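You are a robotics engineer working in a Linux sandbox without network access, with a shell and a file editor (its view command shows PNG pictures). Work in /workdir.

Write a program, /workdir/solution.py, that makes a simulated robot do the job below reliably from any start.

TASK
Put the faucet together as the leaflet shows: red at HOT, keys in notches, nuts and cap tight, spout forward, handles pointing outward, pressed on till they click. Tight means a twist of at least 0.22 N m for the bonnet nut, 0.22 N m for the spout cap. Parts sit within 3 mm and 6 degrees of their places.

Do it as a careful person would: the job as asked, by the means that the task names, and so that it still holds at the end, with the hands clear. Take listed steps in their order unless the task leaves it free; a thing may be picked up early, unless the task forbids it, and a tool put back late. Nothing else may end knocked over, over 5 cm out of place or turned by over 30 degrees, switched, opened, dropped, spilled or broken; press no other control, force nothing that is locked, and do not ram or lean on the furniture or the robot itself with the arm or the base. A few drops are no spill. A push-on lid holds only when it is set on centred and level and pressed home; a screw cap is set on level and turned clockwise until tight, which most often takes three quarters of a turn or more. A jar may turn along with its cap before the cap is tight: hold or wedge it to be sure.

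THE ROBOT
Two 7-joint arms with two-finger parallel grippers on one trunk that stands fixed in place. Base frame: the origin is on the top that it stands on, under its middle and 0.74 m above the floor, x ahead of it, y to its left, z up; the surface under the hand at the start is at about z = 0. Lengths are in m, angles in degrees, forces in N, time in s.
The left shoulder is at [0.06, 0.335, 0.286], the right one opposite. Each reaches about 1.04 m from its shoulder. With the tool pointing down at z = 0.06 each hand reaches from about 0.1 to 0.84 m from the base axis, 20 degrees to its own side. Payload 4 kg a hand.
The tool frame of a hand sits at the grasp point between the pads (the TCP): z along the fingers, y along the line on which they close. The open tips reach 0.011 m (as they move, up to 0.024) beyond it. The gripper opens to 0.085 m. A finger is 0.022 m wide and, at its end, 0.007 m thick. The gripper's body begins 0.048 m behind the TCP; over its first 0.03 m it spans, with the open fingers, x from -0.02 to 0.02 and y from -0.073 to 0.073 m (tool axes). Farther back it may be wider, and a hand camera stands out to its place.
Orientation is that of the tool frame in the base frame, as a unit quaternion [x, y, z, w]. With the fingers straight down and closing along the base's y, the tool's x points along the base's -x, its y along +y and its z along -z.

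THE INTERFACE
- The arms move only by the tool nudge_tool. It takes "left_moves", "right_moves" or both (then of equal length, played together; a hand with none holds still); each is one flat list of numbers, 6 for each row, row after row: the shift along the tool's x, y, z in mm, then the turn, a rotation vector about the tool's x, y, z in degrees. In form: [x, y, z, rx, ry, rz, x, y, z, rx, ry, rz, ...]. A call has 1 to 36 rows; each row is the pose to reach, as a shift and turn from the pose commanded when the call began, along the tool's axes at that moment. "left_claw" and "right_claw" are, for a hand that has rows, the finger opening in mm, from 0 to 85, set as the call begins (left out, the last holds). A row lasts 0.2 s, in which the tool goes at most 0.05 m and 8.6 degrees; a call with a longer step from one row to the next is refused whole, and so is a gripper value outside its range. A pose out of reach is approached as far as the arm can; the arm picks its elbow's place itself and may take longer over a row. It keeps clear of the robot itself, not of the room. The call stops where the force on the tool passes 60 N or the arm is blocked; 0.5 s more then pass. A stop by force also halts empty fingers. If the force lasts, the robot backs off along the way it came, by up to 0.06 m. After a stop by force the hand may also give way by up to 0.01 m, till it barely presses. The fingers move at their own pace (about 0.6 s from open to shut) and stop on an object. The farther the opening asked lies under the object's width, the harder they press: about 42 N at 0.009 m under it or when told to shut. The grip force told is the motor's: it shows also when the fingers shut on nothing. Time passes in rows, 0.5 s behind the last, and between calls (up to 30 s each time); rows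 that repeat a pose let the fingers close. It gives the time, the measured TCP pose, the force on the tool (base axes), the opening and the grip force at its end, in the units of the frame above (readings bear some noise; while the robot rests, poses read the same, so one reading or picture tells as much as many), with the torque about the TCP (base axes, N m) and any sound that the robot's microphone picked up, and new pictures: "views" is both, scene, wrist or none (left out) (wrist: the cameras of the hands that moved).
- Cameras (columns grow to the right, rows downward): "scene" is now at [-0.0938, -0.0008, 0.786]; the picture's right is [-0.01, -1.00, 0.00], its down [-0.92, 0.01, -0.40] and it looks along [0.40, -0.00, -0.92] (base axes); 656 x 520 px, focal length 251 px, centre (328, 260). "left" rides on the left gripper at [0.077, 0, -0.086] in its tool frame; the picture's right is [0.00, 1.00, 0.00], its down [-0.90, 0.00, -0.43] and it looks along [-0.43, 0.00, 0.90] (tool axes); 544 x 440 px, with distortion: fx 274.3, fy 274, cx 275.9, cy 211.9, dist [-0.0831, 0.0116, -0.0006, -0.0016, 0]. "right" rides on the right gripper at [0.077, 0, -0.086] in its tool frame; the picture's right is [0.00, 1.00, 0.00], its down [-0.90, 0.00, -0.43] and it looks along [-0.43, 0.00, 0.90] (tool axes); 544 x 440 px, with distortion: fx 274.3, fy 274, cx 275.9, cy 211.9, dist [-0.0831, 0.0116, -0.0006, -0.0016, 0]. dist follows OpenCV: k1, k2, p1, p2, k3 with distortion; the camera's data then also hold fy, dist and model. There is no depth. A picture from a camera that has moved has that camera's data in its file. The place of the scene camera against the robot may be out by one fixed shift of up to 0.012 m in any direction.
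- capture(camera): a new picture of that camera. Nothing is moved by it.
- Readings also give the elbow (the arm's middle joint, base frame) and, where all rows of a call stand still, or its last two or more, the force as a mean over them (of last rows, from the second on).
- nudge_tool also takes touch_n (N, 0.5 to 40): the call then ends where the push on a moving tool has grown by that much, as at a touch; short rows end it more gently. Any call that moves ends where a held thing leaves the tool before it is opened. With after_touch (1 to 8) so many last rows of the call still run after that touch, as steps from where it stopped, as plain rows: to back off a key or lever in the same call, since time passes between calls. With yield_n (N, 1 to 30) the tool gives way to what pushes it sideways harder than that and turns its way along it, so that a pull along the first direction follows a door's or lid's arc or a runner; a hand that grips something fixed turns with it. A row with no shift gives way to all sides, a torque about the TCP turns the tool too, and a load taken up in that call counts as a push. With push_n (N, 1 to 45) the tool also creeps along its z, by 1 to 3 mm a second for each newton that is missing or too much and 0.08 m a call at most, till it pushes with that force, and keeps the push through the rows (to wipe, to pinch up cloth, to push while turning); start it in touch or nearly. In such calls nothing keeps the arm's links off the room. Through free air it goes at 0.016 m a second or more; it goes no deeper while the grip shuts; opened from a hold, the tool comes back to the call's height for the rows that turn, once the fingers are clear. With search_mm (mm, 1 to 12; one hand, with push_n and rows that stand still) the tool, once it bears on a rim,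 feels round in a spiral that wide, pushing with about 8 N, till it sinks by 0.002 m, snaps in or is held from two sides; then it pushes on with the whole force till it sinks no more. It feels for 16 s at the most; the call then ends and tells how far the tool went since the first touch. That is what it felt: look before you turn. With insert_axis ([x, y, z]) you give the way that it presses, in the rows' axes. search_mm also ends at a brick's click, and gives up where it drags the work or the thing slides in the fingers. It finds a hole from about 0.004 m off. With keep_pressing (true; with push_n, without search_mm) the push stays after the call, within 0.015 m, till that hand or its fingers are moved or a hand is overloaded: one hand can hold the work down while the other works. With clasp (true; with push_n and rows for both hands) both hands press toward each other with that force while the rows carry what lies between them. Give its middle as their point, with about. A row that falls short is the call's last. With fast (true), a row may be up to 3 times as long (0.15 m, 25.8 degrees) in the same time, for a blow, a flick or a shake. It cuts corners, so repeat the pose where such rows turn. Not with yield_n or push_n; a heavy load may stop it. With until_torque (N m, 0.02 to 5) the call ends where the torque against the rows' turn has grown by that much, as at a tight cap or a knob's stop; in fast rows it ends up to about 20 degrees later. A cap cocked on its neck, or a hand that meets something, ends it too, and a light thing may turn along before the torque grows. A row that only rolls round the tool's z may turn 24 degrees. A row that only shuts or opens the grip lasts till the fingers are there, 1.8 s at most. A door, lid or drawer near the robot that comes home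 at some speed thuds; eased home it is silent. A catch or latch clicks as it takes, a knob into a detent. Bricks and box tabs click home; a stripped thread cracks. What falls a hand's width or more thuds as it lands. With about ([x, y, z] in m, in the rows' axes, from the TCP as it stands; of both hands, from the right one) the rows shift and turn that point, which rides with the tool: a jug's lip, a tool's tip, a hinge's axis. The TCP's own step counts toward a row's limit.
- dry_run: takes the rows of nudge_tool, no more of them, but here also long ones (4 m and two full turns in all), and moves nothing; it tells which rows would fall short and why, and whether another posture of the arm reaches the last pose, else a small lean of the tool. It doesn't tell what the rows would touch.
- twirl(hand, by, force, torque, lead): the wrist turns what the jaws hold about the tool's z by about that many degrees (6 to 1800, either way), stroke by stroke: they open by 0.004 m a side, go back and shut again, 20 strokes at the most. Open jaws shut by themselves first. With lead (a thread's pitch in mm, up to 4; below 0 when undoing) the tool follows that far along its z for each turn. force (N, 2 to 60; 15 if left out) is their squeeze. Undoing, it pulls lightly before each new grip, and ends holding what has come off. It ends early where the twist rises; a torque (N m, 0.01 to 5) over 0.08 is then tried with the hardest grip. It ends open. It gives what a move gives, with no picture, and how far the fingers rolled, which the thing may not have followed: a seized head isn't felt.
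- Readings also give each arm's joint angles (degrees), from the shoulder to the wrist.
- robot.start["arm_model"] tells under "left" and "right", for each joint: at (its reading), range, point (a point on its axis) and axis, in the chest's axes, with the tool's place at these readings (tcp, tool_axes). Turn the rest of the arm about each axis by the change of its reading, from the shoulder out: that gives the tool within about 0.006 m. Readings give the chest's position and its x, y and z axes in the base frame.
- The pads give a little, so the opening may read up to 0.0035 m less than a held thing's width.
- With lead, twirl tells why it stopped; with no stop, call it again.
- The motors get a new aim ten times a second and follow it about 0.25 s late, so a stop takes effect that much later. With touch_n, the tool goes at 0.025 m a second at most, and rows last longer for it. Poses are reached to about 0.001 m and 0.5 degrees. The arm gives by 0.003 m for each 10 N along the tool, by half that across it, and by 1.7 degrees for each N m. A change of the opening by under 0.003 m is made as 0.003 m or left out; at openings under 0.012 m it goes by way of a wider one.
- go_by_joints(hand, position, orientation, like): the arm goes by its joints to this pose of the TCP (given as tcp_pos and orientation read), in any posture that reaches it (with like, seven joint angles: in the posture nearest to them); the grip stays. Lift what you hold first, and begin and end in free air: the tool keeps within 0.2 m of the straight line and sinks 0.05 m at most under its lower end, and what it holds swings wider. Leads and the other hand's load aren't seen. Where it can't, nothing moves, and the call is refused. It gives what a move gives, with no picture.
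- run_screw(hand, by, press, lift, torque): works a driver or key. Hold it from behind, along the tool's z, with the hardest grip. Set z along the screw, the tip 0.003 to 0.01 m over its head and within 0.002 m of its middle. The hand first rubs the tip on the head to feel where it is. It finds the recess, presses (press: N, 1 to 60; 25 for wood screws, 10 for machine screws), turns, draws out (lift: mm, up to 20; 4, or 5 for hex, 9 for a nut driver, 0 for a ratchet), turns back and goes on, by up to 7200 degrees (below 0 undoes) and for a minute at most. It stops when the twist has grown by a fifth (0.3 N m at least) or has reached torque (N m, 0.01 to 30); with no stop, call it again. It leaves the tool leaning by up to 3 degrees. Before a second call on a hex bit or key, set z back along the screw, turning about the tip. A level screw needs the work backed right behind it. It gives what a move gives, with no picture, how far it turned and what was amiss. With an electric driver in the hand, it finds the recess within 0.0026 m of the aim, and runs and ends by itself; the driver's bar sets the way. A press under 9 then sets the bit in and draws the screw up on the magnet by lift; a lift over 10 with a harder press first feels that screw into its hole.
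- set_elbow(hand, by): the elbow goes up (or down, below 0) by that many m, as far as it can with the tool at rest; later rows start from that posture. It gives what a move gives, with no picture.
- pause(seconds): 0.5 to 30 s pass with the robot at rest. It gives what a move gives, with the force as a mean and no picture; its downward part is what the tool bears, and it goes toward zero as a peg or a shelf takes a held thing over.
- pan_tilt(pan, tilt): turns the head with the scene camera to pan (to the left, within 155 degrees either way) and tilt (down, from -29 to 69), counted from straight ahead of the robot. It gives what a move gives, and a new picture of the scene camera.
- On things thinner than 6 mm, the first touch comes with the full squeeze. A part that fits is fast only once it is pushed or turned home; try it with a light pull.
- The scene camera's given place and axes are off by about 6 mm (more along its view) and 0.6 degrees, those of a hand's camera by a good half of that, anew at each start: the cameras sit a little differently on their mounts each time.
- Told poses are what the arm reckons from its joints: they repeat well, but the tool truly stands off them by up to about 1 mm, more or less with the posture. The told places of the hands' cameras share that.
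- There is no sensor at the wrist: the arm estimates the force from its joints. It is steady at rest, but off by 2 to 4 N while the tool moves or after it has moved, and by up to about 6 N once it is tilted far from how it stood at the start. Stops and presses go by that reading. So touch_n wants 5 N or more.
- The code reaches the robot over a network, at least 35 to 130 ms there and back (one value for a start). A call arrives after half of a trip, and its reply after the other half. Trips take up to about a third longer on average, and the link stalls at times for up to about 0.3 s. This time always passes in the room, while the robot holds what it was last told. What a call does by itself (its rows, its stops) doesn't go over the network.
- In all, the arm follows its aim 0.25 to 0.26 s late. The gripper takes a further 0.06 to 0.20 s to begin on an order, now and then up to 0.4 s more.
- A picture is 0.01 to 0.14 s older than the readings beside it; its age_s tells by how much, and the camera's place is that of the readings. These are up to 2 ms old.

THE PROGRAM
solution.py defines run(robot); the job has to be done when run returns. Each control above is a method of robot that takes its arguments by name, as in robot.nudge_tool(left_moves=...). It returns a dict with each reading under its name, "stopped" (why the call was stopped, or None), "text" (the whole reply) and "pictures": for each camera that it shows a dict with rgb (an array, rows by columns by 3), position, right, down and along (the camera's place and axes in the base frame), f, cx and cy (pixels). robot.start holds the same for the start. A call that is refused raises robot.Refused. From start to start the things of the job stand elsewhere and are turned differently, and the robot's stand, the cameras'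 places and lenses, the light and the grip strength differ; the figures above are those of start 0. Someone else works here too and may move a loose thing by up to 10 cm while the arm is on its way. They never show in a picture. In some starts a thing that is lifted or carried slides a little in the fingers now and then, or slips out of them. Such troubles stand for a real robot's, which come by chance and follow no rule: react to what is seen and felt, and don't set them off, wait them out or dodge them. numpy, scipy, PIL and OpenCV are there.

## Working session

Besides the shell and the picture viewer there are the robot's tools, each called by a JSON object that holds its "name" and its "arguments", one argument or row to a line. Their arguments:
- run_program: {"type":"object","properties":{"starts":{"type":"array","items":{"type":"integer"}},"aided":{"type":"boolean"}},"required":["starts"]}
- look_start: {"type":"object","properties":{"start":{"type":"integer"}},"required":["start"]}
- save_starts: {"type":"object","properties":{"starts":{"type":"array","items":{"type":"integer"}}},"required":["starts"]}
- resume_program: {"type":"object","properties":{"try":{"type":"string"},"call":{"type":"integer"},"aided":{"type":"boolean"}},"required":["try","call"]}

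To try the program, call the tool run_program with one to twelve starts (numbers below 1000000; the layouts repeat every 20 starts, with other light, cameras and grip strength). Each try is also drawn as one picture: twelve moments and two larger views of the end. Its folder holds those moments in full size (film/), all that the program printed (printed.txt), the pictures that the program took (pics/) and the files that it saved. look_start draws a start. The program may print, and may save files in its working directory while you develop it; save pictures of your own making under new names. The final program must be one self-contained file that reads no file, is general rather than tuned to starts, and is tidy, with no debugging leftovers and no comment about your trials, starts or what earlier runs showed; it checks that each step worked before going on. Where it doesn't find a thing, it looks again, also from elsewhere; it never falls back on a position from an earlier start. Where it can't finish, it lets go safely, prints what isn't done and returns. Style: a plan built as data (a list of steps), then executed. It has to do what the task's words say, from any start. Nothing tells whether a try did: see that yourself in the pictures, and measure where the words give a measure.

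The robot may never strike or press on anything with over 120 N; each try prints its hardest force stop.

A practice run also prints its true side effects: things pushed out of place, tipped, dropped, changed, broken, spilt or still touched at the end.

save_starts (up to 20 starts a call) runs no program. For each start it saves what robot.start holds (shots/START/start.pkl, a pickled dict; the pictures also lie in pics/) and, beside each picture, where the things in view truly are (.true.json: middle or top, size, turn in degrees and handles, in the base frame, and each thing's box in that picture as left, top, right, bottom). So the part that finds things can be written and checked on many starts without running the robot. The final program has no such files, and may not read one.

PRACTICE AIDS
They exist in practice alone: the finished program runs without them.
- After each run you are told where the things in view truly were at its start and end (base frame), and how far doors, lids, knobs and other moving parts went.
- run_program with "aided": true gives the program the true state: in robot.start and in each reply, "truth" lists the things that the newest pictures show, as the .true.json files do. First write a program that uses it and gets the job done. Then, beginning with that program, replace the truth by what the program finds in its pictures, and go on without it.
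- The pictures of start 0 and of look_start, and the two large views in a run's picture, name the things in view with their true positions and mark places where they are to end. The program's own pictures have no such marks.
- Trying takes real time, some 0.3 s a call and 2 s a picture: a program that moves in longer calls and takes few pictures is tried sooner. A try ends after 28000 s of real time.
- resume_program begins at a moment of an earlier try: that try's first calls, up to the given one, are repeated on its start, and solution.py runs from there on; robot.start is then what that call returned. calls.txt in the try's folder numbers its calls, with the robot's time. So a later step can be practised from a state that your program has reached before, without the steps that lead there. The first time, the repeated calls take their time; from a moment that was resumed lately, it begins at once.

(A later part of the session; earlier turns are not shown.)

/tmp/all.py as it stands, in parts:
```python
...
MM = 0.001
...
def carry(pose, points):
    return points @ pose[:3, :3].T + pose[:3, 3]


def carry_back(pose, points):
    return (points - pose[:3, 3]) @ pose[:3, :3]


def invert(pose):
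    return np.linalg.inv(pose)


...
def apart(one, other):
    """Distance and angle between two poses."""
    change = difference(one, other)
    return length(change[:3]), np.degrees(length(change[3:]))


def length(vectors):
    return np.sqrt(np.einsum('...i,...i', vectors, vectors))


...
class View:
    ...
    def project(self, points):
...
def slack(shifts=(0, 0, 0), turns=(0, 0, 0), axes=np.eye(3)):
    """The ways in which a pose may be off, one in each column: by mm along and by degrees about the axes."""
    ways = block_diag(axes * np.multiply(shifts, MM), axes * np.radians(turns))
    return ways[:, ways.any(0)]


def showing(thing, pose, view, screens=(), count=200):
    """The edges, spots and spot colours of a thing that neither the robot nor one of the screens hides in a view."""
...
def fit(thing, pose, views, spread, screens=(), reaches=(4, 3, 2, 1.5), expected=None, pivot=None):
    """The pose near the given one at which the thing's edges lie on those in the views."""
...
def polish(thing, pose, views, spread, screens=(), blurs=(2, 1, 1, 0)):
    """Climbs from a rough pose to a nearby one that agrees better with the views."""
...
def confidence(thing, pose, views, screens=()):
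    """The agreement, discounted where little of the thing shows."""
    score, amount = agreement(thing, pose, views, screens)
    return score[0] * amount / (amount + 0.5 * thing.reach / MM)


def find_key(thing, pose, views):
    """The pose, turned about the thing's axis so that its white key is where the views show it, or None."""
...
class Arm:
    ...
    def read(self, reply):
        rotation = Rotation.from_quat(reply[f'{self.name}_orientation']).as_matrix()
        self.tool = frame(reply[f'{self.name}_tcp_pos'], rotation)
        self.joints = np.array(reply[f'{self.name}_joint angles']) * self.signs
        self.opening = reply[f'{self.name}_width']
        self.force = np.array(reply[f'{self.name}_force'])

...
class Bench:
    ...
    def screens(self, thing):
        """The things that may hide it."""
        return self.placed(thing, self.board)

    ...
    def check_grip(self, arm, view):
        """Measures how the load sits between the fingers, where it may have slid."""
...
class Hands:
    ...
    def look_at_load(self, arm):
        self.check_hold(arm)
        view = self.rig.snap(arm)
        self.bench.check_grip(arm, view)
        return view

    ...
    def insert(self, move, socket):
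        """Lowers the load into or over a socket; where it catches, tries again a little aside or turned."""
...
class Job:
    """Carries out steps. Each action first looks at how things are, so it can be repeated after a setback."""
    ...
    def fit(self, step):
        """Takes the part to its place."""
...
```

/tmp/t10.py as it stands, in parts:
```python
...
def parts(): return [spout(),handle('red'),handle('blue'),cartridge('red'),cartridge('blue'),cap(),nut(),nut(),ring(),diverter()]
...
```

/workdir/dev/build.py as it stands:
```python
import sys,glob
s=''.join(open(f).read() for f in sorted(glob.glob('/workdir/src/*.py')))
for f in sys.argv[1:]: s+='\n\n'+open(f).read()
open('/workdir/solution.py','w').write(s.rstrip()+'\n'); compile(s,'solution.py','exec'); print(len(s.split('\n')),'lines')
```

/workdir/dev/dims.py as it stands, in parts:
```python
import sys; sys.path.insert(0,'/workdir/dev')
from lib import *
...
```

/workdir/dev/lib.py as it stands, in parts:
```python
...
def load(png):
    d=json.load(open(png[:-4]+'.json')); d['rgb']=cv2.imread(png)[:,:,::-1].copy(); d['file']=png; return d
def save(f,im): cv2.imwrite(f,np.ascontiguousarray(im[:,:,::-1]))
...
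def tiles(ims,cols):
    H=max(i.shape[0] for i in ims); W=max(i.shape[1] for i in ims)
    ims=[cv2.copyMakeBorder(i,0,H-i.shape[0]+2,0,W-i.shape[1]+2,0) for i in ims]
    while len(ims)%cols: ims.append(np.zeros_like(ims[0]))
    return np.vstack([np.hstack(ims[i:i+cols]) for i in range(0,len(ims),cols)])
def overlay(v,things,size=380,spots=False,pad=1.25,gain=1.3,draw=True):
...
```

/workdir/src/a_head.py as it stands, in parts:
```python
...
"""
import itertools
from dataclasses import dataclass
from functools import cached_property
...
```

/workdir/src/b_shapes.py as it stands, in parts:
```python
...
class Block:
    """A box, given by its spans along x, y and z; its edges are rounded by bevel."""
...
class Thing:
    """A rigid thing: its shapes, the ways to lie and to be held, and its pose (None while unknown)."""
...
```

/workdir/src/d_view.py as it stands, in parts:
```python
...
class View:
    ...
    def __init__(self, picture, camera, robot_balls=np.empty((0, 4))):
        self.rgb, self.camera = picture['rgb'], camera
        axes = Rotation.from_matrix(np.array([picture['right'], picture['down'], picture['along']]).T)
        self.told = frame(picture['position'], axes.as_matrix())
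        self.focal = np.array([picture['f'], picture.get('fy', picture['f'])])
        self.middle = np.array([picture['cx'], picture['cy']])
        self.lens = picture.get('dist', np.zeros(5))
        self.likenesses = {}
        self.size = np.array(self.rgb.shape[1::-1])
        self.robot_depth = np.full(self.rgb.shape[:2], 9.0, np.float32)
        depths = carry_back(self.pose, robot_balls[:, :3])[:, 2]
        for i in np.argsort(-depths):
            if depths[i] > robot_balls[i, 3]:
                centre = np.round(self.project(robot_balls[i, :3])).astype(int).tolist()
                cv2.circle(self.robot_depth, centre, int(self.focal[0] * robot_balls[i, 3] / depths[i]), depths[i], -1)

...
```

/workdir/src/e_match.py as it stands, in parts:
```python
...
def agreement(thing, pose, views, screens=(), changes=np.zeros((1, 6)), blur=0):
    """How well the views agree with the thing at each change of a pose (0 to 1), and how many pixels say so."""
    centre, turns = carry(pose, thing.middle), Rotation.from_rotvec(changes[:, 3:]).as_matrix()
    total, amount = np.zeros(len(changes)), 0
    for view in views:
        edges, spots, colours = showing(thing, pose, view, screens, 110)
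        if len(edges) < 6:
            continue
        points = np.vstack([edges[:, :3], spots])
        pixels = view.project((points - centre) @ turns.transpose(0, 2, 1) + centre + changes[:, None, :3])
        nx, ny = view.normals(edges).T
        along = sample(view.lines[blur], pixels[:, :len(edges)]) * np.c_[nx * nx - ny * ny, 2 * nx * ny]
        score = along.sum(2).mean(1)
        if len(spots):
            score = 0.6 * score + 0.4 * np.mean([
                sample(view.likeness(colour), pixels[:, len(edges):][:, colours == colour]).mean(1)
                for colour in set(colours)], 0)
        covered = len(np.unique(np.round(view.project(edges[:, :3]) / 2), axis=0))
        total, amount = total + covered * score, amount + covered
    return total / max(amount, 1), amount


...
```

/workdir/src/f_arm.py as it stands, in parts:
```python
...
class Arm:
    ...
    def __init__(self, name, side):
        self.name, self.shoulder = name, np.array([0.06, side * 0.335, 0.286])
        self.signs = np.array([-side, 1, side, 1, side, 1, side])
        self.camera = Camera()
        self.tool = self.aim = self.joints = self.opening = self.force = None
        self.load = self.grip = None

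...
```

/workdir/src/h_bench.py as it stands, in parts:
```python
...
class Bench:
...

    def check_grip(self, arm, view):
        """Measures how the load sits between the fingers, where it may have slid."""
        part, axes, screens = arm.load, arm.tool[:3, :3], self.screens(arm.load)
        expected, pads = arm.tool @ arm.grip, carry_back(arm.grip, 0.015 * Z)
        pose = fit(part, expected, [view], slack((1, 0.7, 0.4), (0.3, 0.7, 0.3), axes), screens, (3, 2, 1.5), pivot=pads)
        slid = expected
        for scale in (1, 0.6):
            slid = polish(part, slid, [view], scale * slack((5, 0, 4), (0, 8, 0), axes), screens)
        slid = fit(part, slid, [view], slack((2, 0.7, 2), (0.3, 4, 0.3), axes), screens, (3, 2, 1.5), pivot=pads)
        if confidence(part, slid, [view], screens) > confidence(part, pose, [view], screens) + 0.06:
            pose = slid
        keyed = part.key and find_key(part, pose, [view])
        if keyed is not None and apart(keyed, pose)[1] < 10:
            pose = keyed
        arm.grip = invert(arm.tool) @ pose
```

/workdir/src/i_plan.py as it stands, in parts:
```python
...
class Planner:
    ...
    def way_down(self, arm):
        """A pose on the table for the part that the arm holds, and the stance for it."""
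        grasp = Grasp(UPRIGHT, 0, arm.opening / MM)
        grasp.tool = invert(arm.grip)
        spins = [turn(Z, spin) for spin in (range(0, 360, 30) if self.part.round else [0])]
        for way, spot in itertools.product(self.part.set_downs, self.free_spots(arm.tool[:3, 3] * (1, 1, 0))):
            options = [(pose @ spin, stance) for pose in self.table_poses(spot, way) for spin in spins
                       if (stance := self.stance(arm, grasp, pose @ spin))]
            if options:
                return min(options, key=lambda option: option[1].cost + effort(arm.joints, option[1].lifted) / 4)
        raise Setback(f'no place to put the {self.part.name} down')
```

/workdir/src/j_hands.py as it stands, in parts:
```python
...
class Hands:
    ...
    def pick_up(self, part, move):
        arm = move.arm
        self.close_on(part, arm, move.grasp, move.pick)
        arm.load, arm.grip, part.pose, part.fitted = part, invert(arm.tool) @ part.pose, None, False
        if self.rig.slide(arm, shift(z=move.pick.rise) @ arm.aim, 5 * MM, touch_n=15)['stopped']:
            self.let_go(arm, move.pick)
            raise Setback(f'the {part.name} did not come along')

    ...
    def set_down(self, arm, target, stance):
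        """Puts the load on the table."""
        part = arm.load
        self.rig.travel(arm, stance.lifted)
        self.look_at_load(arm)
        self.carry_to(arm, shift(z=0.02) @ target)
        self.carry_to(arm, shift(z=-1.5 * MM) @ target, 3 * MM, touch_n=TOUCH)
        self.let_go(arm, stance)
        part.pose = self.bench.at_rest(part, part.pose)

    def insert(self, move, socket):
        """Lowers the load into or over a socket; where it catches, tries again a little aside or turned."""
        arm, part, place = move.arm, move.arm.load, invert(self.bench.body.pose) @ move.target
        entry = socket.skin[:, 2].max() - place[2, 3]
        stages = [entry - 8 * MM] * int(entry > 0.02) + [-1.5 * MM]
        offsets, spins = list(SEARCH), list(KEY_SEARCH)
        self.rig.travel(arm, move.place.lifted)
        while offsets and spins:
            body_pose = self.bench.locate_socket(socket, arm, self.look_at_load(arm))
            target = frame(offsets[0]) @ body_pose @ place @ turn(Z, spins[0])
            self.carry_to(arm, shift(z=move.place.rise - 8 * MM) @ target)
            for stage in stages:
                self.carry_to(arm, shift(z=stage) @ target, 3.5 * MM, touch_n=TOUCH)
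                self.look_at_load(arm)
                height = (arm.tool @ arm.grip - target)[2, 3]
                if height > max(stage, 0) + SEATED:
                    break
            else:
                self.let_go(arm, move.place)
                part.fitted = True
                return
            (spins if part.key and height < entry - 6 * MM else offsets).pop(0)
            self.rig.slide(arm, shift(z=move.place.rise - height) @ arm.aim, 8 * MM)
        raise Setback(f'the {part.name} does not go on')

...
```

```bash
cd /workdir; cut -c1-170 runs/013_start5/trace.txt | head -75
```

```text
   0.0 #0 FIND THE FAUCET AND ITS PARTS
  84.2 #26   found; missing [] 12 views
  84.2 #26 RED CARTRIDGE INTO HOT, KEY IN THE NOTCH
  99.4 #31   inspect red cartridge v12 v13 0.78 at [  59.4 -114.1    0.4] tilt 0  err[ 1.4 -1.1 -0.4] tilt 0/0 yaw 3.4
  99.4 #31   move left final cost 3.4 lean 0>0 open 34
 108.3 #34   confirm v14 0.84 err[ 1.3 -0.8 -0.4] tilt 0/0 yaw 3.4
 113.6 #37   closed 10.1/10.0
 122.0 #41   grip v15 0.51 z 116.3 moved [-1.1 -0.   0.  -0.1 -0.4 -0. ] err[-0.   1.9 -0.5] tilt 0/1 yaw 2.9
 122.0 #41   socket [-0.1 -0.4  0. ] 0.76 err[-0.2 -0.4 -0.5] tilt 0/0 yaw -0.1
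 125.4 #44   grip v16 0.47 z 88.3 moved [ 0.1  0.   0.1 -0.1 -0.2 -0. ] err[ 0.2  2.2 -0.6] tilt 0/1 yaw 2.9
 127.8 #46   grip v17 0.46 z 72.3 moved [-0.3  0.2 -0.  -0.1 -0.1  4.3] err[ 0.1  2.3 -0.6] tilt 0/1 yaw -1.4
 137.6 #53   inspect red cartridge v18 v19 0.70 at [ 400.5 -108.8   71.7] tilt 0  err[ 0.6  2.2 -1.1] tilt 0/0 yaw 0.2
 137.6 #53 BLUE CARTRIDGE INTO COLD, KEY IN THE NOTCH
 147.0 #57   inspect blue cartridge v20 v21 0.73 at [250.   68.1   9. ] tilt 0  err[-0.  -1.9 -0.9] tilt 0/0 yaw -1.0
 147.0 #57   move right final cost 3.4 lean 0>0 open 34
 162.6 #62   confirm v22 0.78 err[ 0.6 -2.  -0.8] tilt 0/0 yaw -1.0
 167.9 #65   closed 10.1/10.0
 176.2 #69   grip v23 0.60 z 117.1 moved [-0.4  0.2  0.1  0.  -0.4 -1.7] err[ 0.  -1.9 -0.8] tilt 0/0 yaw 0.3
 176.2 #69   socket [-0.3  0.3  0. ] 0.76 err[-0.   0.1 -0.6] tilt 0/0 yaw 0.2
 179.7 #72   grip v24 0.56 z 88.6 moved [-0.  -0.2 -0.   0.   0.  -0.1] err[ 0.4 -2.4 -1.3] tilt 0/1 yaw 0.3
 182.3 #74   grip v25 0.51 z 71.9 moved [ 0.1  0.1  0.   0.  -0.   0.4] err[-0.4 -2.5 -0.9] tilt 0/1 yaw -0.1
 192.6 #81   inspect blue cartridge v26 v27 0.73 at [ 400.6 -310.7   72. ] tilt 0  err[-0.2 -1.8 -0.8] tilt 0/0 yaw 1.1
 192.6 #81 BONNET NUT TIGHT AT HOT
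 204.4 #86   inspect bonnet nut v28 v29 0.83 at [384.4  50.    8.7] tilt 0  err[ 0.4  0.  -0.3] tilt 0/0
 204.4 #86   move right final cost 3.3 lean 0>0 open 62
 214.3 #89   confirm v30 0.79 err[ 0.1 -0.  -0.3] tilt 0/0
 220.1 #92   closed 39.1/38.5
 225.3 #96   grip v31 0.60 z 155.8 moved [-0.  -0.3  0.1 -0.   0.2 -0. ] err[ 0.   0.3 -1.2] tilt 0/0
 225.3 #96   socket [-0.1  0.3  0. ] 0.67 err[ 0.2  0.1 -0.6] tilt 0/0 yaw 0.2
 231.1 #98     nudge_tool stopped in row 17 (right hand): the force on the tool changed by as mu  
 231.1 #99   grip v32 0.60 z 91.5 moved [-0.  -0.1 -0.  -0.1  0.4  0. ] err[-0.3  1.  -0.5] tilt 0/0
 241.1 #106   inspect bonnet nut v33 v34 0.79 at [ 400.4 -108.1   91.6] tilt 0  err[ 0.4 -0.1 -0.4] tilt 0/0
 246.1 #109   confirm v35 0.82 err[ 0.6 -0.5 -0.4] tilt 0/0
 314.9 #112     twirl None  910.0
 351.3 #113     twirl the twist at the wrist rose to the torque asked for  193.0
 353.1 #114 BONNET NUT TIGHT AT COLD
 362.3 #120   inspect bonnet nut v36 v37 0.81 at [443.3  83.2   8.7] tilt 0  err[ 0.3  0.2 -0.3] tilt 0/0
 362.3 #120   move right final cost 3.4 lean 0>0 open 62
 375.9 #124   confirm v38 0.75 err[ 0.4  0.3 -0.2] tilt 0/0
 381.5 #127   closed 39.5/38.5
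 388.0 #131   grip v39 0.71 z 156.3 moved [ 0.4 -0.2  0.2 -0.   0.2 -0. ] err[ 0.6  0.3 -0.7] tilt 0/0
 388.0 #131   socket [0.2 0.4 0. ] 0.69 err[ 0.5  0.3 -0.6] tilt 0/0 yaw 0.2
 393.8 #133     nudge_tool stopped in row 17 (right hand): the force on the tool changed by as mu  
 393.8 #134   grip v40 0.68 z 91.8 moved [-0.  -0.3  0.  -0.   0.1 -0. ] err[ 0.2 -0.2 -0.2] tilt 0/0
 403.4 #141   inspect bonnet nut v41 v42 0.78 at [ 400.4 -311.    92.2] tilt 0  err[0.4 0.  0.2] tilt 0/0
 408.4 #144   confirm v43 0.80 err[ 0.5 -0.   0.2] tilt 0/0
 478.2 #147     twirl None  990.0
 503.6 #148     twirl the twist at the wrist rose to the torque asked for  95.0
 505.4 #149 DIVERTER INTO THE POST
 515.2 #155   inspect diverter v44 v45 0.67 at [438.6  13.1   8.7] tilt 0  err[ 0.6  0.1 -0.3] tilt 0/0
 515.2 #155   move right final cost 4.0 lean 0>0 open 36
 527.1 #158   confirm v46 0.79 err[-0.1  0.1 -0.3] tilt 0/0
 532.3 #161   closed 12.0/12.0
 538.7 #165   grip v47 0.41 z 163.0 moved [-0.1  0.4  0.1 -0.  -0.3 -0. ] err[-0.1  0.2  0. ] tilt 0/0
 538.7 #165   socket [0.2 0.4 0. ] 0.71 err[ 0.5  0.2 -0.6] tilt 0/0 yaw 0.2
 542.0 #168   grip v48 0.60 z 144.6 moved [ -9.8  -0.2 -12.    0.  -10.1   0. ] err[-1.3 -5.6 10.3] tilt 10/0
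 543.6 #170   grip v49 0.47 z 164.3 moved [ 0.2 -0.1  0.  -0.  -0.1 -0. ] err[-1.4 -5.7 11. ] tilt 10/0
 543.6 #170   socket [0.  0.4 0. ] 0.73 err[ 0.3  0.2 -0.6] tilt 0/0 yaw 0.2
 546.5 #172     nudge_tool stopped in row 3 (right hand): the force on the tool changed by as muc  
 546.5 #173   grip v50 0.47 z 152.6 moved [ 0.  -0.9  0.  -0.   0.1  0. ] err[-2.7 -7.1  9.6] tilt 0/11
 547.9 #175   grip v51 0.45 z 163.5 moved [ 0.3  0.1  0.   0.   0.1 -0. ] err[-2.8 -6.8  9.5] tilt 0/11
 547.9 #175   socket [ 0.8  1.4 -0. ] 0.73 err[ 1.1  1.2 -0.6] tilt 0/0 yaw 0.2
 550.5 #177     nudge_tool stopped in row 3 (right hand): the force on the tool changed by as muc  
 550.5 #178   grip v52 0.45 z 152.2 moved [-0.2 -0.2 -0.   0.   0.1  0. ] err[-3.  -7.   9.2] tilt 0/11
 552.0 #180   grip v53 0.44 z 163.8 moved [ 0.2 -0.2  0.  -0.   0.2  0. ] err[-2.5 -7.3  9.8] tilt 0/11
 552.0 #180   socket [ 0.4  1.3 -0. ] 0.74 err[ 0.6  1.2 -0.6] tilt 0/0 yaw 0.2
 554.4 #182     nudge_tool stopped in row 3 (right hand): the force on the tool changed by as muc  
 554.4 #183   grip v54 0.46 z 152.5 moved [ 0.6  0.4  0.1  0.   0.2 -0. ] err[-2.5 -6.9  9.5] tilt 1/10
 555.9 #185   grip v55 0.46 z 163.8 moved [0.2 0.1 0.  0.  0.3 0. ] err[-2.2 -6.6  9.8] tilt 1/10
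 555.9 #185   socket [ 0.7  1.2 -0. ] 0.68 err[ 1.   1.  -0.6] tilt 0/0 yaw 0.2
 558.6 #187     nudge_tool stopped in row 3 (right hand): the force on the tool changed by as muc  
 558.6 #188   grip v56 0.47 z 152.3 moved [-0.1  0.1 -0.   0.   0.2 -0. ] err[-2.5 -6.4  9.3] tilt 0/9
 560.0 #190   grip v57 0.46 z 163.4 moved [-0.   0.   0.   0.   0.2 -0. ] err[-2.2 -6.3  9.4] tilt 1/9
 560.0 #190   socket [0.3 0.3 0. ] 0.75 err[ 0.6  0.1 -0.6] tilt 0/0 yaw 0.2
 562.5 #192     nudge_tool stopped in row 3 (right hand): the force on the tool changed by as muc  
```

```bash
cd /workdir && cat >> dev/lib.py <<'E'
class _Fake:
    def __init__(s): s.start=pickle.load(open('/workdir/shots/0/start.pkl','rb'))
class Replay:
    """views and bench states of a traced run"""
    def __init__(s,d):
        s.d=glob.glob(f'/workdir/runs/{d}')[-1]; s.S=pickle.load(open(s.d+'/views.pkl','rb'))
        s.fs=[f for f in sorted(glob.glob(s.d+'/pics/*.png'),key=lambda f:int(os.path.basename(f).split('_')[0])) if not os.path.basename(f).startswith('000')]
        s.job=Job(_Fake()); s.b=s.job.bench; s.rig=s.b.rig; s.arms={a.name:a for a in s.rig.arms}
    def state(s,i):
        S=s.S[i]; b=s.b
        for t,p,f in zip(b.room.things,S['poses'],S['fitted']): t.pose,t.fitted=p,f
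        b.room.walls=S['walls']; b.body_poses={s.arms[n]:p for n,p in S['body_poses'].items()}
        if S['table']:
            c,h,p=S['table']; b.table=Thing('table',[Block('table',*np.c_[c-h,c+h]/MM)]); b.table.pose=p
        for n,c in (('left',s.rig.arms[0].camera),('right',s.rig.arms[1].camera),('scene',s.rig.head)): c.error,c.table_tone=S['cams'][n]
        for a,(t,j,o,l,g) in zip(s.rig.arms,S['arms']): a.tool,a.aim,a.joints,a.opening,a.load,a.grip=t,t,j,o,None if l is None else b.parts[l],g
        return s.arms.get(S['cam'])
    def view(s,i):
        a=s.state(i); assert s.S[i]['cam'] in s.fs[i],(s.S[i]['cam'],s.fs[i]); v=s.rig.view(load(s.fs[i]),a); v.arm=a; return v
    def views(s,ids,state=None):
        V=[s.view(i) for i in ids]; s.state(ids[-1] if state is None else state); return V
    def part(s,n): return [p for p in s.b.parts if p.name.startswith(n)][0]
def held(R,i,size=300,pad=1.6,draw=True,nxt=False):
    g=R.S[i+1]['arms'] if nxt else None
    v=R.view(i); a=v.arm; t=a.load; t.pose=a.tool@(g[a.name=='right'][4] if nxt else a.grip)
    im=overlay(v,[t],size,pad=pad,draw=False)
    uv=v.project(carry(t.pose,t.skin[::7,:3])); lo,hi=uv.min(0),uv.max(0); c=(lo+hi)/2; s=size/(max(hi-lo)*pad+6)
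    if draw:
        for p in (v.project(showing(t,t.pose,v,R.b.screens(t),400)[0][:,:3])-c)*s+size/2: cv2.circle(im,tuple(np.round(p*16).astype(int)),9,(0,255,0),-1,cv2.LINE_AA,4)
    cv2.putText(im,str(i),(3,14),0,.5,(255,255,0)); t.pose=None; return im
E
grep -n -A70 "^.*DIVERTER INTO" runs/013_start2/trace.txt | grep -E "grip|SETB|nudge|[A-Z]{5}" | cut -d- -f2- | cut -c1-150 | head -40; echo; grep -A60 "BLUE HANDLE" runs/013_start2/trace.txt | cut -c1-150
```

```text
49: 532.1 #149 DIVERTER INTO THE POST
 563.2 #165   grip v46 0.48 z 162.4 moved [-0.9 -0.2 -0.1  0.  -0.4  0. ] err[-0.1 -1.9 -0.6] tilt 1/1
 566.7 #168   grip v47 0.45 z 134.8 moved [ 0.4 -0.   0.   0.   0.1 -0. ] err[ 0.6 -1.7 -1.2] tilt 0/1
 569.1 #170   grip v48 0.31 z 113.7 moved [-0.5  0.6 -0.1 -0.  -0.  -0. ] err[ 1.2 -2.1 -0.3] tilt 0/1
 578.9 #177 BEARING RING OVER THE POST
 622.1 #194   grip v54 0.65 z 172.4 moved [ 0.1 -0.6  0.2  0.   0.1  0. ] err[0.9 0.1 0.3] tilt 0/0
 625.9 #197   grip v55 0.57 z 132.5 moved [-0.   0.3  0.3 -0.   0.3 -0. ] err[ 0.2 -0.3 -0.6] tilt 0/0
 630.0 #199   grip v56 0.40 z 85.8 moved [-0.  -0.3  0.1  0.   0.3 -0. ] err[ 0.2  0.1 -0.4] tilt 1/0
 640.5 #206 SPOUT OVER THE POST
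 677.5 #220   grip v62 0.41 z 180.7 moved [-5.1  0.  -6.   0.1 -7.  -0.2] err[ 1.4 -0.3 -2.3] tilt 7/7 yaw 0.5
 681.7 #223   grip v63 0.40 z 133.3 moved [-0.   0.2 -0.4  0.1 -0.1 -0. ] err[ 0.3  0.2 -2.3] tilt 0/1 yaw -0.1
 684.5 #224     nudge_tool stopped in row 8 (left hand): the force on the tool changed by as much  
 684.5 #225   grip v64 0.40 z 113.6 moved [-0.7 -0.1 -2.1  0.  -1.5 -0.1] err[ 0.9  0.3 -1.3] tilt 1/2 yaw 0.2
 687.3 #227   grip v65 0.37 z 175.7 moved [ 0.5  0.2 -0.3 -0.  -0.3  0. ] err[ 0.1  0.  -0.9] tilt 2/2 yaw 0.1
 691.5 #229     nudge_tool stopped in row 10 (left hand): the force on the tool changed by as muc  
 691.5 #230   grip v66 0.37 z 140.9 moved [-0.4 -0.5 -1.   0.  -0.7  0. ] err[-0.4  0.3 -1. ] tilt 1/1 yaw -0.0
 693.8 #232   grip v67 0.36 z 174.8 moved [ 0.1  0.5 -0.3  0.  -0.2 -0. ] err[-0.6  0.6 -1.5] tilt 1/1 yaw 0.0
 698.0 #235   grip v68 0.37 z 132.2 moved [ 0.2  0.2 -0.  -0.   0.  -0. ] err[-0.8 -0.2 -1.2] tilt 0/0 yaw -0.0
 702.6 #237   grip v69 0.39 z 80.9 moved [-0.9  0.1 -1.8  0.1 -1.4 -0.2] err[-0.1  0.6 -1. ] tilt 1/2 yaw -0.5
 713.5 #244 SPOUT CAP TIGHT
 754.0 #261   grip v75 0.65 z 178.6 moved [-0.2 -0.5 -0.1 -0.1  0.  -0. ] err[-0.3 -0.4  1.6] tilt 0/0
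 758.6 #263     nudge_tool stopped in row 11 (right hand): the force on the tool changed by as mu  
 758.6 #264   grip v76 0.67 z 136.0 moved [ 0.1  0.1 -0.2 -0.   0.2  0. ] err[ 0.2 -0.5  2. ] tilt 0/0
 787.6 #281   grip v80 0.55 z 177.5 moved [-0.   0.2  0.8  0.  -0.2  0. ] err[-0.5 -1.1  1.5] tilt 0/0
 792.1 #283     nudge_tool stopped in row 11 (left hand): the force on the tool changed by as muc  
 792.1 #284   grip v81 0.59 z 135.4 moved [-0.1 -0.1  0.6 -0.1 -0.1 -0. ] err[-0.5 -0.4  1.4] tilt 0/0
 913.7 #299 SPOUT FORWARD
 921.9 #304 RED HANDLE CLICKED ON AT HOT, OUTWARD
 954.5 #318   grip v90 0.65 z 153.5 moved [-0.8 -0.6 -0.4  0.   0.1  0.1] err[-0.2 -0.6 -0.3] tilt 0/0 yaw 0.1
 959.0 #320     nudge_tool stopped in row 10 (left hand): the force on the tool changed by as muc  
 959.0 #321   grip v91 0.65 z 114.3 moved [-0.1  0.1 -0.1 -0.1 -0.1  0.1] err[-0.1 -0.2 -0.4] tilt 0/0 yaw 0.0

 981.9 #335 BLUE HANDLE CLICKED ON AT COLD, OUTWARD
 994.7 #340   inspect blue handle v95 v96 0.72 at [323.1 292.1   9. ] tilt 0  err[ 0.3 -0.7  0.2] tilt 0/0 yaw 0.5
 994.7 #340   move right final cost 3.5 lean 0>0 open 37
1009.0 #346   confirm v97 0.73 err[ 1.7 -1.1  0.3] tilt 0/0 yaw 1.0
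1014.4 #349   closed 12.7/12.7
1020.5 #351     go_by_joints stopped (right hand): the held thing left the tool; the commanded pose thud 
1020.5 #351 SETBACK the right arm was stopped: stopped (right hand): the held thing left the tool; the commanded pose is now the measured one
1034.6 #358   found; missing [] 3 views
1042.7 #362   inspect blue handle v101 v102 0.74 at [401.5 185.8   8.8] tilt 0  err[ 0.7 -0.9  0.1] tilt 0/0 yaw -0.1
1042.7 #362   move right final cost 3.3 lean 0>0 open 37
1056.9 #368   confirm v103 0.87 err[ 1.6 -1.9  0.1] tilt 0/0 yaw -0.1
1062.3 #371   closed 12.7/12.7
1068.9 #374     go_by_joints stopped (right hand): the held thing left the tool; the commanded pose thud 
1068.9 #374 SETBACK the right arm was stopped: stopped (right hand): the held thing left the tool; the commanded pose is now the measured one
1083.4 #381   found; missing [] 3 views
1095.5 #385   inspect blue handle v107 v108 0.72 at [419.3 144.    9. ] tilt 0  err[-0.2 -0.7  0.3] tilt 0/0 yaw -0.3
1095.5 #385   move right final cost 3.3 lean 0>0 open 37
1108.3 #390   confirm v109 0.86 err[ 0.4 -1.8  0.3] tilt 0/0 yaw 0.1
1113.7 #393   closed 12.7/12.7
1126.2 #397   grip v110 0.62 z 159.1 moved [-0.3 -1.3 -0.5 -0.  -0.6  0.1] err[1.4 1.1 0. ] tilt 1/0 yaw 0.2
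1126.2 #397   socket [ 0.1 -0.  -0. ] 0.74 err[ 0.7 -0.2  0.9] tilt 0/0 yaw 0.6
1130.0 #399     nudge_tool stopped in row 8 (right hand): the force on the tool changed by as muc  
1130.0 #400   grip v111 0.64 z 132.0 moved [ 0.1 -0.6 -0.5 -0.  -0.6 -0.1] err[2.3 1.4 0.9] tilt 1/1 yaw -0.2
1132.1 #402   grip v112 0.62 z 161.8 moved [-0.1  0.3 -0.2 -0.  -0.2  0.1] err[1.3 1.4 0.7] tilt 1/1 yaw -0.1
1132.1 #402   socket [-1.2  0.1  0. ] 0.79 err[-0.6 -0.1  0.9] tilt 0/0 yaw 0.6
1136.0 #404     nudge_tool stopped in row 8 (right hand): the force on the tool changed by as muc  
1136.0 #405   grip v113 0.64 z 132.6 moved [ 0.2 -0.  -0.2 -0.  -0.2 -0. ] err[2.3 0.9 0.8] tilt 0/1 yaw -0.1
1138.1 #407   grip v114 0.63 z 161.2 moved [-0.2  0.1 -0.2 -0.  -0.3  0. ] err[1.4 0.8 1.3] tilt 0/1 yaw -0.1
1138.1 #407   socket [-1.3 -0.1 -0. ] 0.73 err[-0.7 -0.3  0.9] tilt 0/0 yaw 0.6
1141.8 #409     nudge_tool stopped in row 7 (right hand): the force on the tool changed by as muc  
1141.8 #410   grip v115 0.64 z 134.5 moved [ 0.1 -0.  -0.2 -0.  -0.2 -0. ] err[1.6 0.7 0.7] tilt 0/0 yaw 0.3
1144.0 #412   grip v116 0.63 z 161.0 moved [ 0.2 -0.1 -0.1 -0.  -0.1  0. ] err[1.5 1.  1.3] tilt 0/0 yaw 0.3
1144.0 #412   socket [-0.1  0.   0. ] 0.65 err[ 0.5 -0.1  0.9] tilt 0/0 yaw 0.6
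1148.7 #414     nudge_tool stopped in row 11 (right hand): the force on the tool changed by as mu  
1148.7 #415   grip v117 0.63 z 115.6 moved [-0.5  0.2 -0.2 -0.  -0.1 -0. ] err[1.9 1.4 0.8] tilt 0/1 yaw -0.3
1158.5 #422   inspect blue handle v118 v119 0.74 at [ 401.1 -210.4  114.6] tilt 0  err[ 1.9  1.  -0.2] tilt 0/0 yaw 0.7
1163.7 #425   confirm v120 0.81 err[ 2.   0.7 -0.1] tilt 0/0 yaw 0.8
1170.5 #428     nudge_tool None snap 
1172.3 #429 HANDS CLEAR
1176.0 #430 END
```

```bash
cd /workdir && rm -f /tmp/a.png && python3 - <<'E'
import sys; sys.path.insert(0,'dev')
from lib import *
R=Replay('013_start5'); Q=Replay('013_start2')
ims=[held(R,15,nxt=True),held(R,47,nxt=True,pad=2.5),held(R,48,pad=2.5),held(R,48,nxt=True,pad=2.5),held(Q,46,nxt=True,pad=2.5),held(Q,62,nxt=True,pad=1.1),held(Q,110,nxt=True,pad=1.3),held(Q,90,nxt=True,pad=1.3)]
save('/tmp/a.png',tiles(ims,4))
E
```

```text
(no output)
```

View /tmp/a.png

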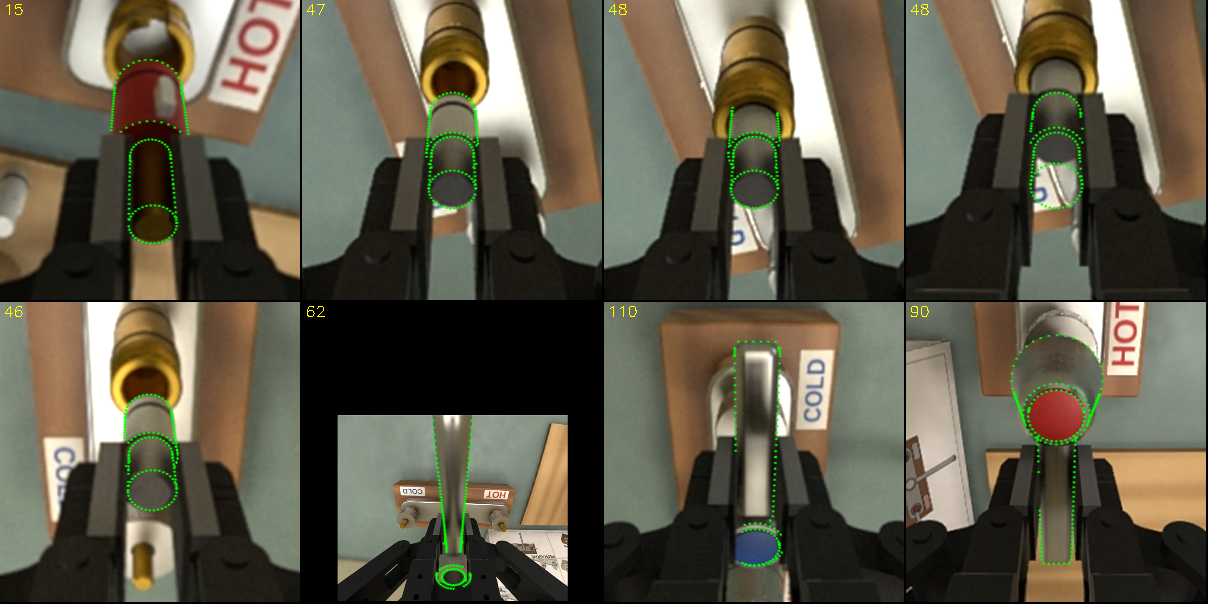

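```bash
cd /workdir && cat > dev/ed.py <<'E'
def sub(f,a,b):
    f='/workdir/src/'+[n for n in __import__('os').listdir('/workdir/src') if n.startswith(f)][0]
    s=open(f).read(); assert s.count(a)==1,(f,a,s.count(a)); open(f,'w').write(s.replace(a,b))
def between(f,a,b,new):
    """replace from a up to (not including) b; b None = end"""
    f='/workdir/src/'+[n for n in __import__('os').listdir('/workdir/src') if n.startswith(f)][0]
    s=open(f).read(); assert s.count(a)==1,(f,a,s.count(a)); i=s.index(a); j=len(s) if b is None else s.index(b,i+1); open(f,'w').write(s[:i]+new+s[j:])
E
python3 - <<'E'
import sys; sys.path.insert(0,'/workdir/dev')
from ed import *
sub('d',"        self.likenesses = {}\n","        self.likenesses, self.colour_weight = {}, 0.4\n")
sub('e',"score = 0.6 * score + 0.4 * np.mean([","score = (1 - view.colour_weight) * score + view.colour_weight * np.mean([")
sub('f',"self.load = self.grip = None","self.load = self.grip = self.first_grip = None")
between('h',"    def check_grip(",None,'''    def check_grip(self, arm, view):
        """Measures how the load sits between the fingers, where it may have slid. The hand's shadow dulls colours."""
        part, axes, screens, views = arm.load, arm.tool[:3, :3], self.screens(arm.load), [copy.copy(view)]
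        views[0].colour_weight, reaches = 0.1, (3, 2, 1.5)
        taken, pads = arm.tool @ arm.first_grip, carry_back(arm.first_grip, 0.015 * Z)
        poses = [fit(part, taken, views, slack((1, 0.5, 0.4), (0.3, 0.7, 0.3), axes), screens, reaches, pivot=pads)]
        for pose in (taken, arm.tool @ arm.grip):
            for scale in (1, 0.5):
                pose = polish(part, pose, views, scale * slack((4, 0, 3), (0, 7, 0), axes), screens)
            poses.append(fit(part, pose, views, slack((2, 0.5, 2), (0.3, 4, 0.3), axes), screens, reaches, pivot=pads))
        slides = length(np.array([carry(pose - poses[0], pads) for pose in poses]))
        scores = [confidence(part, pose, views, screens) for pose in poses] - 5 * slides + (0.05, 0, 0)
        pose = poses[np.argmax(scores)]
        keyed = part.key and find_key(part, pose, views)
        arm.grip = invert(arm.tool) @ (pose if keyed is None or apart(keyed, pose)[1] > 10 else keyed)
''')
sub('a',"import itertools\n","import copy\nimport itertools\n")
sub('i',"grasp.tool = invert(arm.grip)","grasp.tool = invert(arm.first_grip)")
sub('j',"        arm.load, arm.grip, part.pose, part.fitted = part, invert(arm.tool) @ part.pose, None, False\n","        arm.grip = arm.first_grip = invert(arm.tool) @ part.pose\n        arm.load, part.pose, part.fitted = part, None, False\n")
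sub('j',"        stages = [entry - 8 * MM] * int(entry > 0.02) + [-1.5 * MM]\n","        stages = [entry - 8 * MM] * int(entry > 0.02 and not part.round) + [-1.5 * MM]\n")
sub('j',"                self.look_at_load(arm)\n                height","                if not part.round:\n                    self.look_at_load(arm)\n                height")
E
python3 dev/build.py dev/trace.py
```

```text
1822 lines
```

{"name": "run_program", "arguments": {
  "starts": [6,7,8,10,11,12],
  "aided": true
}}

```text
start 6: the program ran to its end; ended at 1898 s after 420 calls; force stops 0; side effects: none; picture: runs/014_start6/film.png
truly, at the start (base frame, m): red cartridge middle [0.521, 0.329, 0.031], turned -127.0 degrees; blue cartridge middle [0.456, 0.029, 0.04], turned -179.0 degrees; diverter valve middle [0.344, 0.27, 0.029], turned 32.0 degrees; bearing ring middle [0.145, 0.096, 0.004], turned 16.0 degrees; spout middle [0.496, 0.211, 0.059], turned -137.0 degrees; bonnet nut middle [0.361, 0.031, 0.021], turned 38.0 degrees; hot handle middle [0.483, 0.116, 0.026], turned -47.0 degrees; bonnet nut middle [0.398, 0.096, 0.021], turned 43.0 degrees; cold handle middle [0.389, 0.216, 0.026], turned -47.0 degrees; spout cap middle [0.278, 0.098, 0.026], turned -31.0 degrees; leaflet middle [0.582, -0.045, 0.133], turned -135.0 degrees; faucet parts board middle [0.398, 0.148, 0.031], turned -137.0 degrees; faucet body middle [0.205, -0.149, 0.071], turned -135.0 degrees
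truly, at the end (base frame, m): blue cartridge middle [0.135, -0.219, 0.103], turned 45.0 degrees; diverter valve middle [0.344, 0.27, 0.029], turned 32.0 degrees; bearing ring middle [0.145, 0.096, 0.004], turned 16.0 degrees; spout middle [0.496, 0.211, 0.059], turned -137.0 degrees; bonnet nut middle [0.277, -0.077, 0.1], turned -31.0 degrees; hot handle middle [0.483, 0.116, 0.026], turned -47.0 degrees; bonnet nut middle [0.133, -0.22, 0.104], turned 14.0 degrees; cold handle middle [0.389, 0.216, 0.026], turned -47.0 degrees; spout cap middle [0.278, 0.098, 0.026], turned -31.0 degrees
bonnet nut tight at COLD: no free way for the left arm
bonnet nut tight at COLD: no free way for the left arm
bonnet nut tight at COLD: no free way for the left arm
bonnet nut tight at COLD: no free way for the left arm
bonnet nut tight at COLD: no free way for the left arm
bonnet nut tight at COLD: no free way for the left arm
bonnet nut tight at COLD: no free way for the left arm
Not done: bonnet nut tight at COLD; diverter into the post; bearing ring over the post; spout over the post; spout cap tight; spout forward; red handle clicked on at HOT, outward; blue handle clicked on at COLD, outward

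start 7: the simulator could not run this start; take another

start 8: the simulator could not run this start; take another

start 10: the program ran to its end; ended at 1572 s after 400 calls; force stops 0; side effects: none; picture: runs/014_start10/film.png
truly, at the start (base frame, m): red cartridge middle [0.117, 0.018, 0.031], turned -100.0 degrees; blue cartridge middle [0.43, 0.357, 0.031], turned 171.0 degrees; diverter valve middle [0.176, -0.115, 0.02], turned 98.0 degrees; bearing ring middle [0.378, -0.014, 0.009], turned -3.0 degrees; spout middle [0.356, 0.265, 0.059], turned -90.0 degrees; bonnet nut middle [0.454, 0.068, 0.021], turned -55.0 degrees; hot handle middle [0.416, 0.19, 0.026], turned 0.0 degrees; bonnet nut middle [0.385, 0.116, 0.021], turned 4.0 degrees; cold handle middle [0.291, 0.15, 0.026], turned -13.0 degrees; spout cap middle [0.208, 0.124, 0.026], turned 93.0 degrees; faucet body middle [0.4, -0.21, 0.071], turned -90.0 degrees; leaflet middle [0.594, 0.13, 0.133], turned -90.0 degrees; faucet parts board middle [0.335, 0.15, 0.031], turned -90.0 degrees
truly, at the end (base frame, m): red cartridge middle [0.4, -0.11, 0.103], turned -88.0 degrees; blue cartridge middle [0.4, -0.309, 0.103], turned 93.0 degrees; diverter valve middle [0.176, -0.115, 0.02], turned 98.0 degrees; bearing ring middle [0.378, -0.014, 0.009], turned -3.0 degrees; spout middle [0.356, 0.265, 0.059], turned -90.0 degrees; bonnet nut middle [0.4, -0.108, 0.1], turned -81.0 degrees; hot handle middle [0.416, 0.19, 0.026], turned 0.0 degrees; bonnet nut middle [0.4, -0.311, 0.1], turned -7.0 degrees; cold handle middle [0.291, 0.15, 0.026], turned -13.0 degrees; spout cap middle [0.208, 0.124, 0.026], turned 93.0 degrees
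blue cartridge into COLD, key in the notch: the blue cartridge does not go on
diverter into the post: no way to take the diverter to its place
diverter into the post: the diverter is not where it was
diverter into the post: no way to take the diverter to its place
diverter into the post: the diverter is not where it was
diverter into the post: the diverter is not where it was
diverter into the post: no way to take the diverter to its place
diverter into the post: the diverter is not where it was
Not done: diverter into the post; bearing ring over the post; spout over the post; spout cap tight; spout forward; red handle clicked on at HOT, outward; blue handle clicked on at COLD, outward

start 11: the program ran to its end; ended at 1189 s after 378 calls; force stops 0; side effects: none; picture: runs/014_start11/film.png
truly, at the start (base frame, m): red cartridge middle [0.309, 0.242, 0.04], turned 155.0 degrees; blue cartridge middle [0.411, 0.416, 0.031], turned 12.0 degrees; diverter valve middle [0.475, 0.028, 0.02], turned -146.0 degrees; bearing ring middle [0.213, 0.084, 0.013], turned -101.0 degrees; spout middle [0.356, 0.315, 0.059], turned -90.0 degrees; bonnet nut middle [0.389, 0.084, 0.021], turned -95.0 degrees; hot handle middle [0.387, 0.247, 0.026], turned 0.0 degrees; bonnet nut middle [0.373, 0.165, 0.021], turned 90.0 degrees; cold handle middle [0.237, 0.259, 0.026], turned -180.0 degrees; spout cap middle [0.242, 0.166, 0.026], turned 57.0 degrees; faucet body middle [0.4, -0.16, 0.071], turned -90.0 degrees; leaflet middle [0.594, 0.18, 0.133], turned -90.0 degrees; faucet parts board middle [0.335, 0.2, 0.031], turned -90.0 degrees
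truly, at the end (base frame, m): red cartridge middle [0.4, -0.061, 0.103], turned -89.0 degrees; spout middle [0.312, -0.158, 0.13], turned -91.0 degrees; bonnet nut middle [0.4, -0.058, 0.1], turned -144.0 degrees; hot handle middle [0.399, -0.032, 0.13], turned -89.0 degrees; bonnet nut middle [0.401, -0.261, 0.1], turned -4.0 degrees; cold handle middle [0.401, -0.288, 0.13], turned 90.0 degrees; spout cap middle [0.4, -0.16, 0.147], turned 14.0 degrees
red handle clicked on at HOT, outward: the right arm was stopped: stopped (right hand): the held thing left the tool; the commanded pose is now the measured one
The faucet is put together.

start 12: the simulator could not run this start; take another
```

```bash
cd /workdir; ls runs | tail -7; ls runs/014_start7 2>/dev/null | head; free -g | head -2; grep -A22 "TIGHT AT COLD" runs/014_start6/trace.txt | cut -c1-150; echo; grep -A28 "BLUE CART" runs/014_start10/trace.txt | cut -c1-150;  grep -A14 "DIVERTER" runs/014_start10/trace.txt | cut -c1-150
```

```text
013_start5
014_start10
014_start11
014_start12
014_start6
014_start7
014_start8
pics
printed.txt
solution.py
trace.txt
               total        used        free      shared  buff/cache   available
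Mem:               3           0           3           0           0           3
 359.9 #107 BONNET NUT TIGHT AT COLD
 371.2 #113   inspect bonnet nut v30 v31 0.70 at [398.3  97.9   8.4] tilt 0  err[ 0.3  1.9 -0.6] tilt 0/0
 371.2 #113   move left final cost 3.2 lean 0>0 open 62
 385.4 #116   confirm v32 0.83 err[ 0.5  1.7 -0.6] tilt 0/0
 391.8 #119   closed 38.9/38.5
 399.4 #123   grip v33 0.67 z 156.0 moved [-1.2 -1.  -0.1 -0.   0.3 -0. ] err[-0.4  1.  -1. ] tilt 0/0
 399.4 #123   socket [ 0.6  0.1 -0. ] 0.70 err[ 0.6  1.2 -0.9] tilt 0/0 yaw -0.0
 406.2 #125     nudge_tool stopped in row 17 (left hand): the force on the tool changed by as muc  
 423.8 #134   inspect bonnet nut v34 v35 0.72 at [ 133.5 -219.    91.7] tilt 0  err[ 0.5  1.  -0.3] tilt 0/0
 427.6 #135 SETBACK no free way for the left arm
 531.9 #153 SETBACK no free way for the right arm
 531.9 #153 SETBACK no free way for the right arm
 531.9 #153 SETBACK no free way for the right arm
 531.9 #153 SETBACK no free way for the right arm
 549.1 #155 SETBACK no free way for the right arm
 549.1 #155 SETBACK no free way for the right arm
 549.1 #155 SETBACK no free way for the right arm
 549.1 #155 SETBACK no free way for the right arm
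 549.1 #155 SETBACK no free way for the right arm
 549.1 #155 SETBACK no free way for the right arm
 549.1 #155 SETBACK no free way for the right arm
 549.1 #155 SETBACK no free way for the right arm
 549.1 #155 SETBACK no free way for the right arm

 156.0 #51 BLUE CARTRIDGE INTO COLD, KEY IN THE NOTCH
 170.9 #56   inspect blue cartridge v17 v18 0.74 at [432.3 357.2  -0.4] tilt 0  err[ 2.3  0.2 -1.3] tilt 0/0 yaw 0.5
 170.9 #56   move left final cost 5.6 lean 20>20 open 34
 187.2 #59   confirm v19 0.77 err[ 2.  -0.8 -1.4] tilt 0/0 yaw 0.5
 193.6 #62   closed 9.9/10.0
 204.0 #67   grip v20 0.61 z 114.7 moved [ 0.7 -0.1  0.2 -0.  -0.1  0. ] err[-1.  -2.3  0.8] tilt 0/1 yaw 2.8
 204.0 #67   socket [0.9 0.6 0. ] 0.77 err[ 1.7 -0.5 -1.7] tilt 0/0 yaw -0.4
 209.4 #69     nudge_tool stopped in row 12 (left hand): the force on the tool changed by as muc  
 212.2 #71   grip v21 0.62 z 111.1 moved [-0.8 -0.2  5.7  0.1  1.1 -0. ] err[ 2.7 -3.3 -2.7] tilt 1/1 yaw 2.8
 212.2 #71   socket [0.8 0.8 0. ] 0.77 err[ 1.6 -0.3 -1.7] tilt 0/0 yaw -0.4
 235.7 #81   inspect blue cartridge v22 v23 0.68 at [ 399.3 -311.9   74.5] tilt 0  err[-0.9 -3.1  1.6] tilt 0/0 yaw -3.0
 235.7 #81   move right final cost 3.4 lean 0>0 open 34
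 251.6 #84   confirm v24 0.83 err[ 0.6 -1.7  1.6] tilt 0/0 yaw -3.0
 257.9 #87   closed 9.9/10.0
 261.4 #90   grip v25 0.56 z 114.9 moved [-0.4 -0.3  0.2  0.1 -0.7 -2.3] err[ 0.1 -0.9  1. ] tilt 1/1 yaw 0.2
 261.4 #90   socket [0.4 0.3 0. ] 0.76 err[ 0.1  0.1 -0.5] tilt 0/0 yaw -0.1
 266.7 #92     nudge_tool stopped in row 11 (right hand): the force on the tool changed by as mu  
 269.0 #94   grip v26 0.58 z 116.5 moved [ 0.1  0.  -0.   0.   0.1  0.1] err[-0.6 -1.5  1.7] tilt 0/0 yaw 0.0
 269.0 #94   socket [0.1 0.3 0. ] 0.77 err[-0.2  0.  -0.5] tilt 0/0 yaw -0.1
 274.2 #96     nudge_tool stopped in row 11 (right hand): the force on the tool changed by as mu  
 276.1 #98   grip v27 0.57 z 116.7 moved [-0.1  0.4 -0.  -0.1  0.  -0. ] err[-0.  -1.4  1.9] tilt 0/0 yaw -0.6
 276.1 #98   socket [0.5 0.3 0. ] 0.75 err[ 0.2  0.1 -0.5] tilt 0/0 yaw -0.1
 281.9 #100     nudge_tool stopped in row 11 (right hand): the force on the tool changed by as mu  
 284.4 #102   grip v28 0.58 z 117.1 moved [ 0.2 -0.3 -0.2  0.   0.9  0.2] err[ 0.3 -1.7  2.3] tilt 1/0 yaw -0.9
 284.4 #102   socket [0.3 0.1 0. ] 0.78 err[ 0.  -0.2 -0.5] tilt 0/0 yaw -0.1
 290.0 #104     nudge_tool stopped in row 11 (right hand): the force on the tool changed by as mu  
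 292.0 #106   grip v29 0.55 z 116.8 moved [ 0.1 -0.1  0.2  0.  -0.9 -1. ] err[-0.4 -1.6  2. ] tilt 1/0 yaw 0.8
 292.0 #106   socket [0.2 0.4 0. ] 0.77 err[-0.1  0.1 -0.5] tilt 0/0 yaw -0.1
 297.8 #108     nudge_tool stopped in row 11 (right hand): the force on the tool changed by as mu  
 803.7 #230 DIVERTER INTO THE POST
 830.3 #242   inspect diverter v60 v61 v62 v63 0.49 at [518.9 251.8  -6.3] tilt 46  err[334.9 354.9 -12.4] tilt 46/0
 830.3 #242 SETBACK no way to take the diverter to its place
 954.9 #274   found; missing [] 13 views
 980.4 #283 SETBACK the diverter is not where it was
1043.3 #296   found; missing [] 4 views
1060.0 #301   inspect diverter v85 v86 0.49 at [507.7  16.7   8. ] tilt 13  err[335.5 133.9   7.5] tilt 13/0
1060.0 #301 SETBACK no way to take the diverter to its place
1147.0 #311   found; missing [] 5 views
1183.2 #320 SETBACK the diverter is not where it was
1256.0 #333   found; missing [] 6 views
1287.6 #341 SETBACK the diverter is not where it was
1366.8 #352   found; missing [] 5 views
1400.0 #356   inspect diverter v111 v112 0.50 at [505.9 220.5   3.5] tilt 51  err[329.  351.1  -4. ] tilt 51/0
1400.0 #356 SETBACK no way to take the diverter to its place
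```

```bash
cd /workdir && for d in runs/013_* runs/014_*; do echo $d $(stat -c %y $d/solution.py | cut -c12-19) $(stat -c %y $d/trace.txt | cut -c12-19) $(ls $d/pics | grep -c png) "$(tail -1 $d/trace.txt | cut -c1-60)"; done; cat runs/014_start7/printed.txt | tail -3; cat /sys/fs/cgroup/memory.max /sys/fs/cgroup/memory.peak /sys/fs/cgroup/memory.events 2>/dev/null; ls -la --time-style=full-iso runs/014_start11/pics | awk '{print $7}' | cut -c1-8 | sed -n '4p;30p;60p;100p;140p;180p'
```

```text
runs/013_start2 08:58:26 09:34:17 124 1176.0 #430 END
runs/013_start5 08:58:25 09:39:54 161 1219.2 #492 END
runs/014_start10 09:46:03 10:55:07 133 1572.2 #400 END
runs/014_start11 09:46:01 10:44:32 103 1188.8 #378 END
runs/014_start12 09:46:49 09:46:50 14    0.0 #0 FIND THE FAUCET AND ITS PARTS
runs/014_start6 09:46:01 11:03:15 122 1897.6 #420 END
runs/014_start7 09:46:50 09:46:52 14    0.0 #0 FIND THE FAUCET AND ITS PARTS
runs/014_start8 09:46:02 09:46:03 14    0.0 #0 FIND THE FAUCET AND ITS PARTS
00:00:00
00:00:00
00:00:00
00:00:00
00:00:00
00:00:00
```

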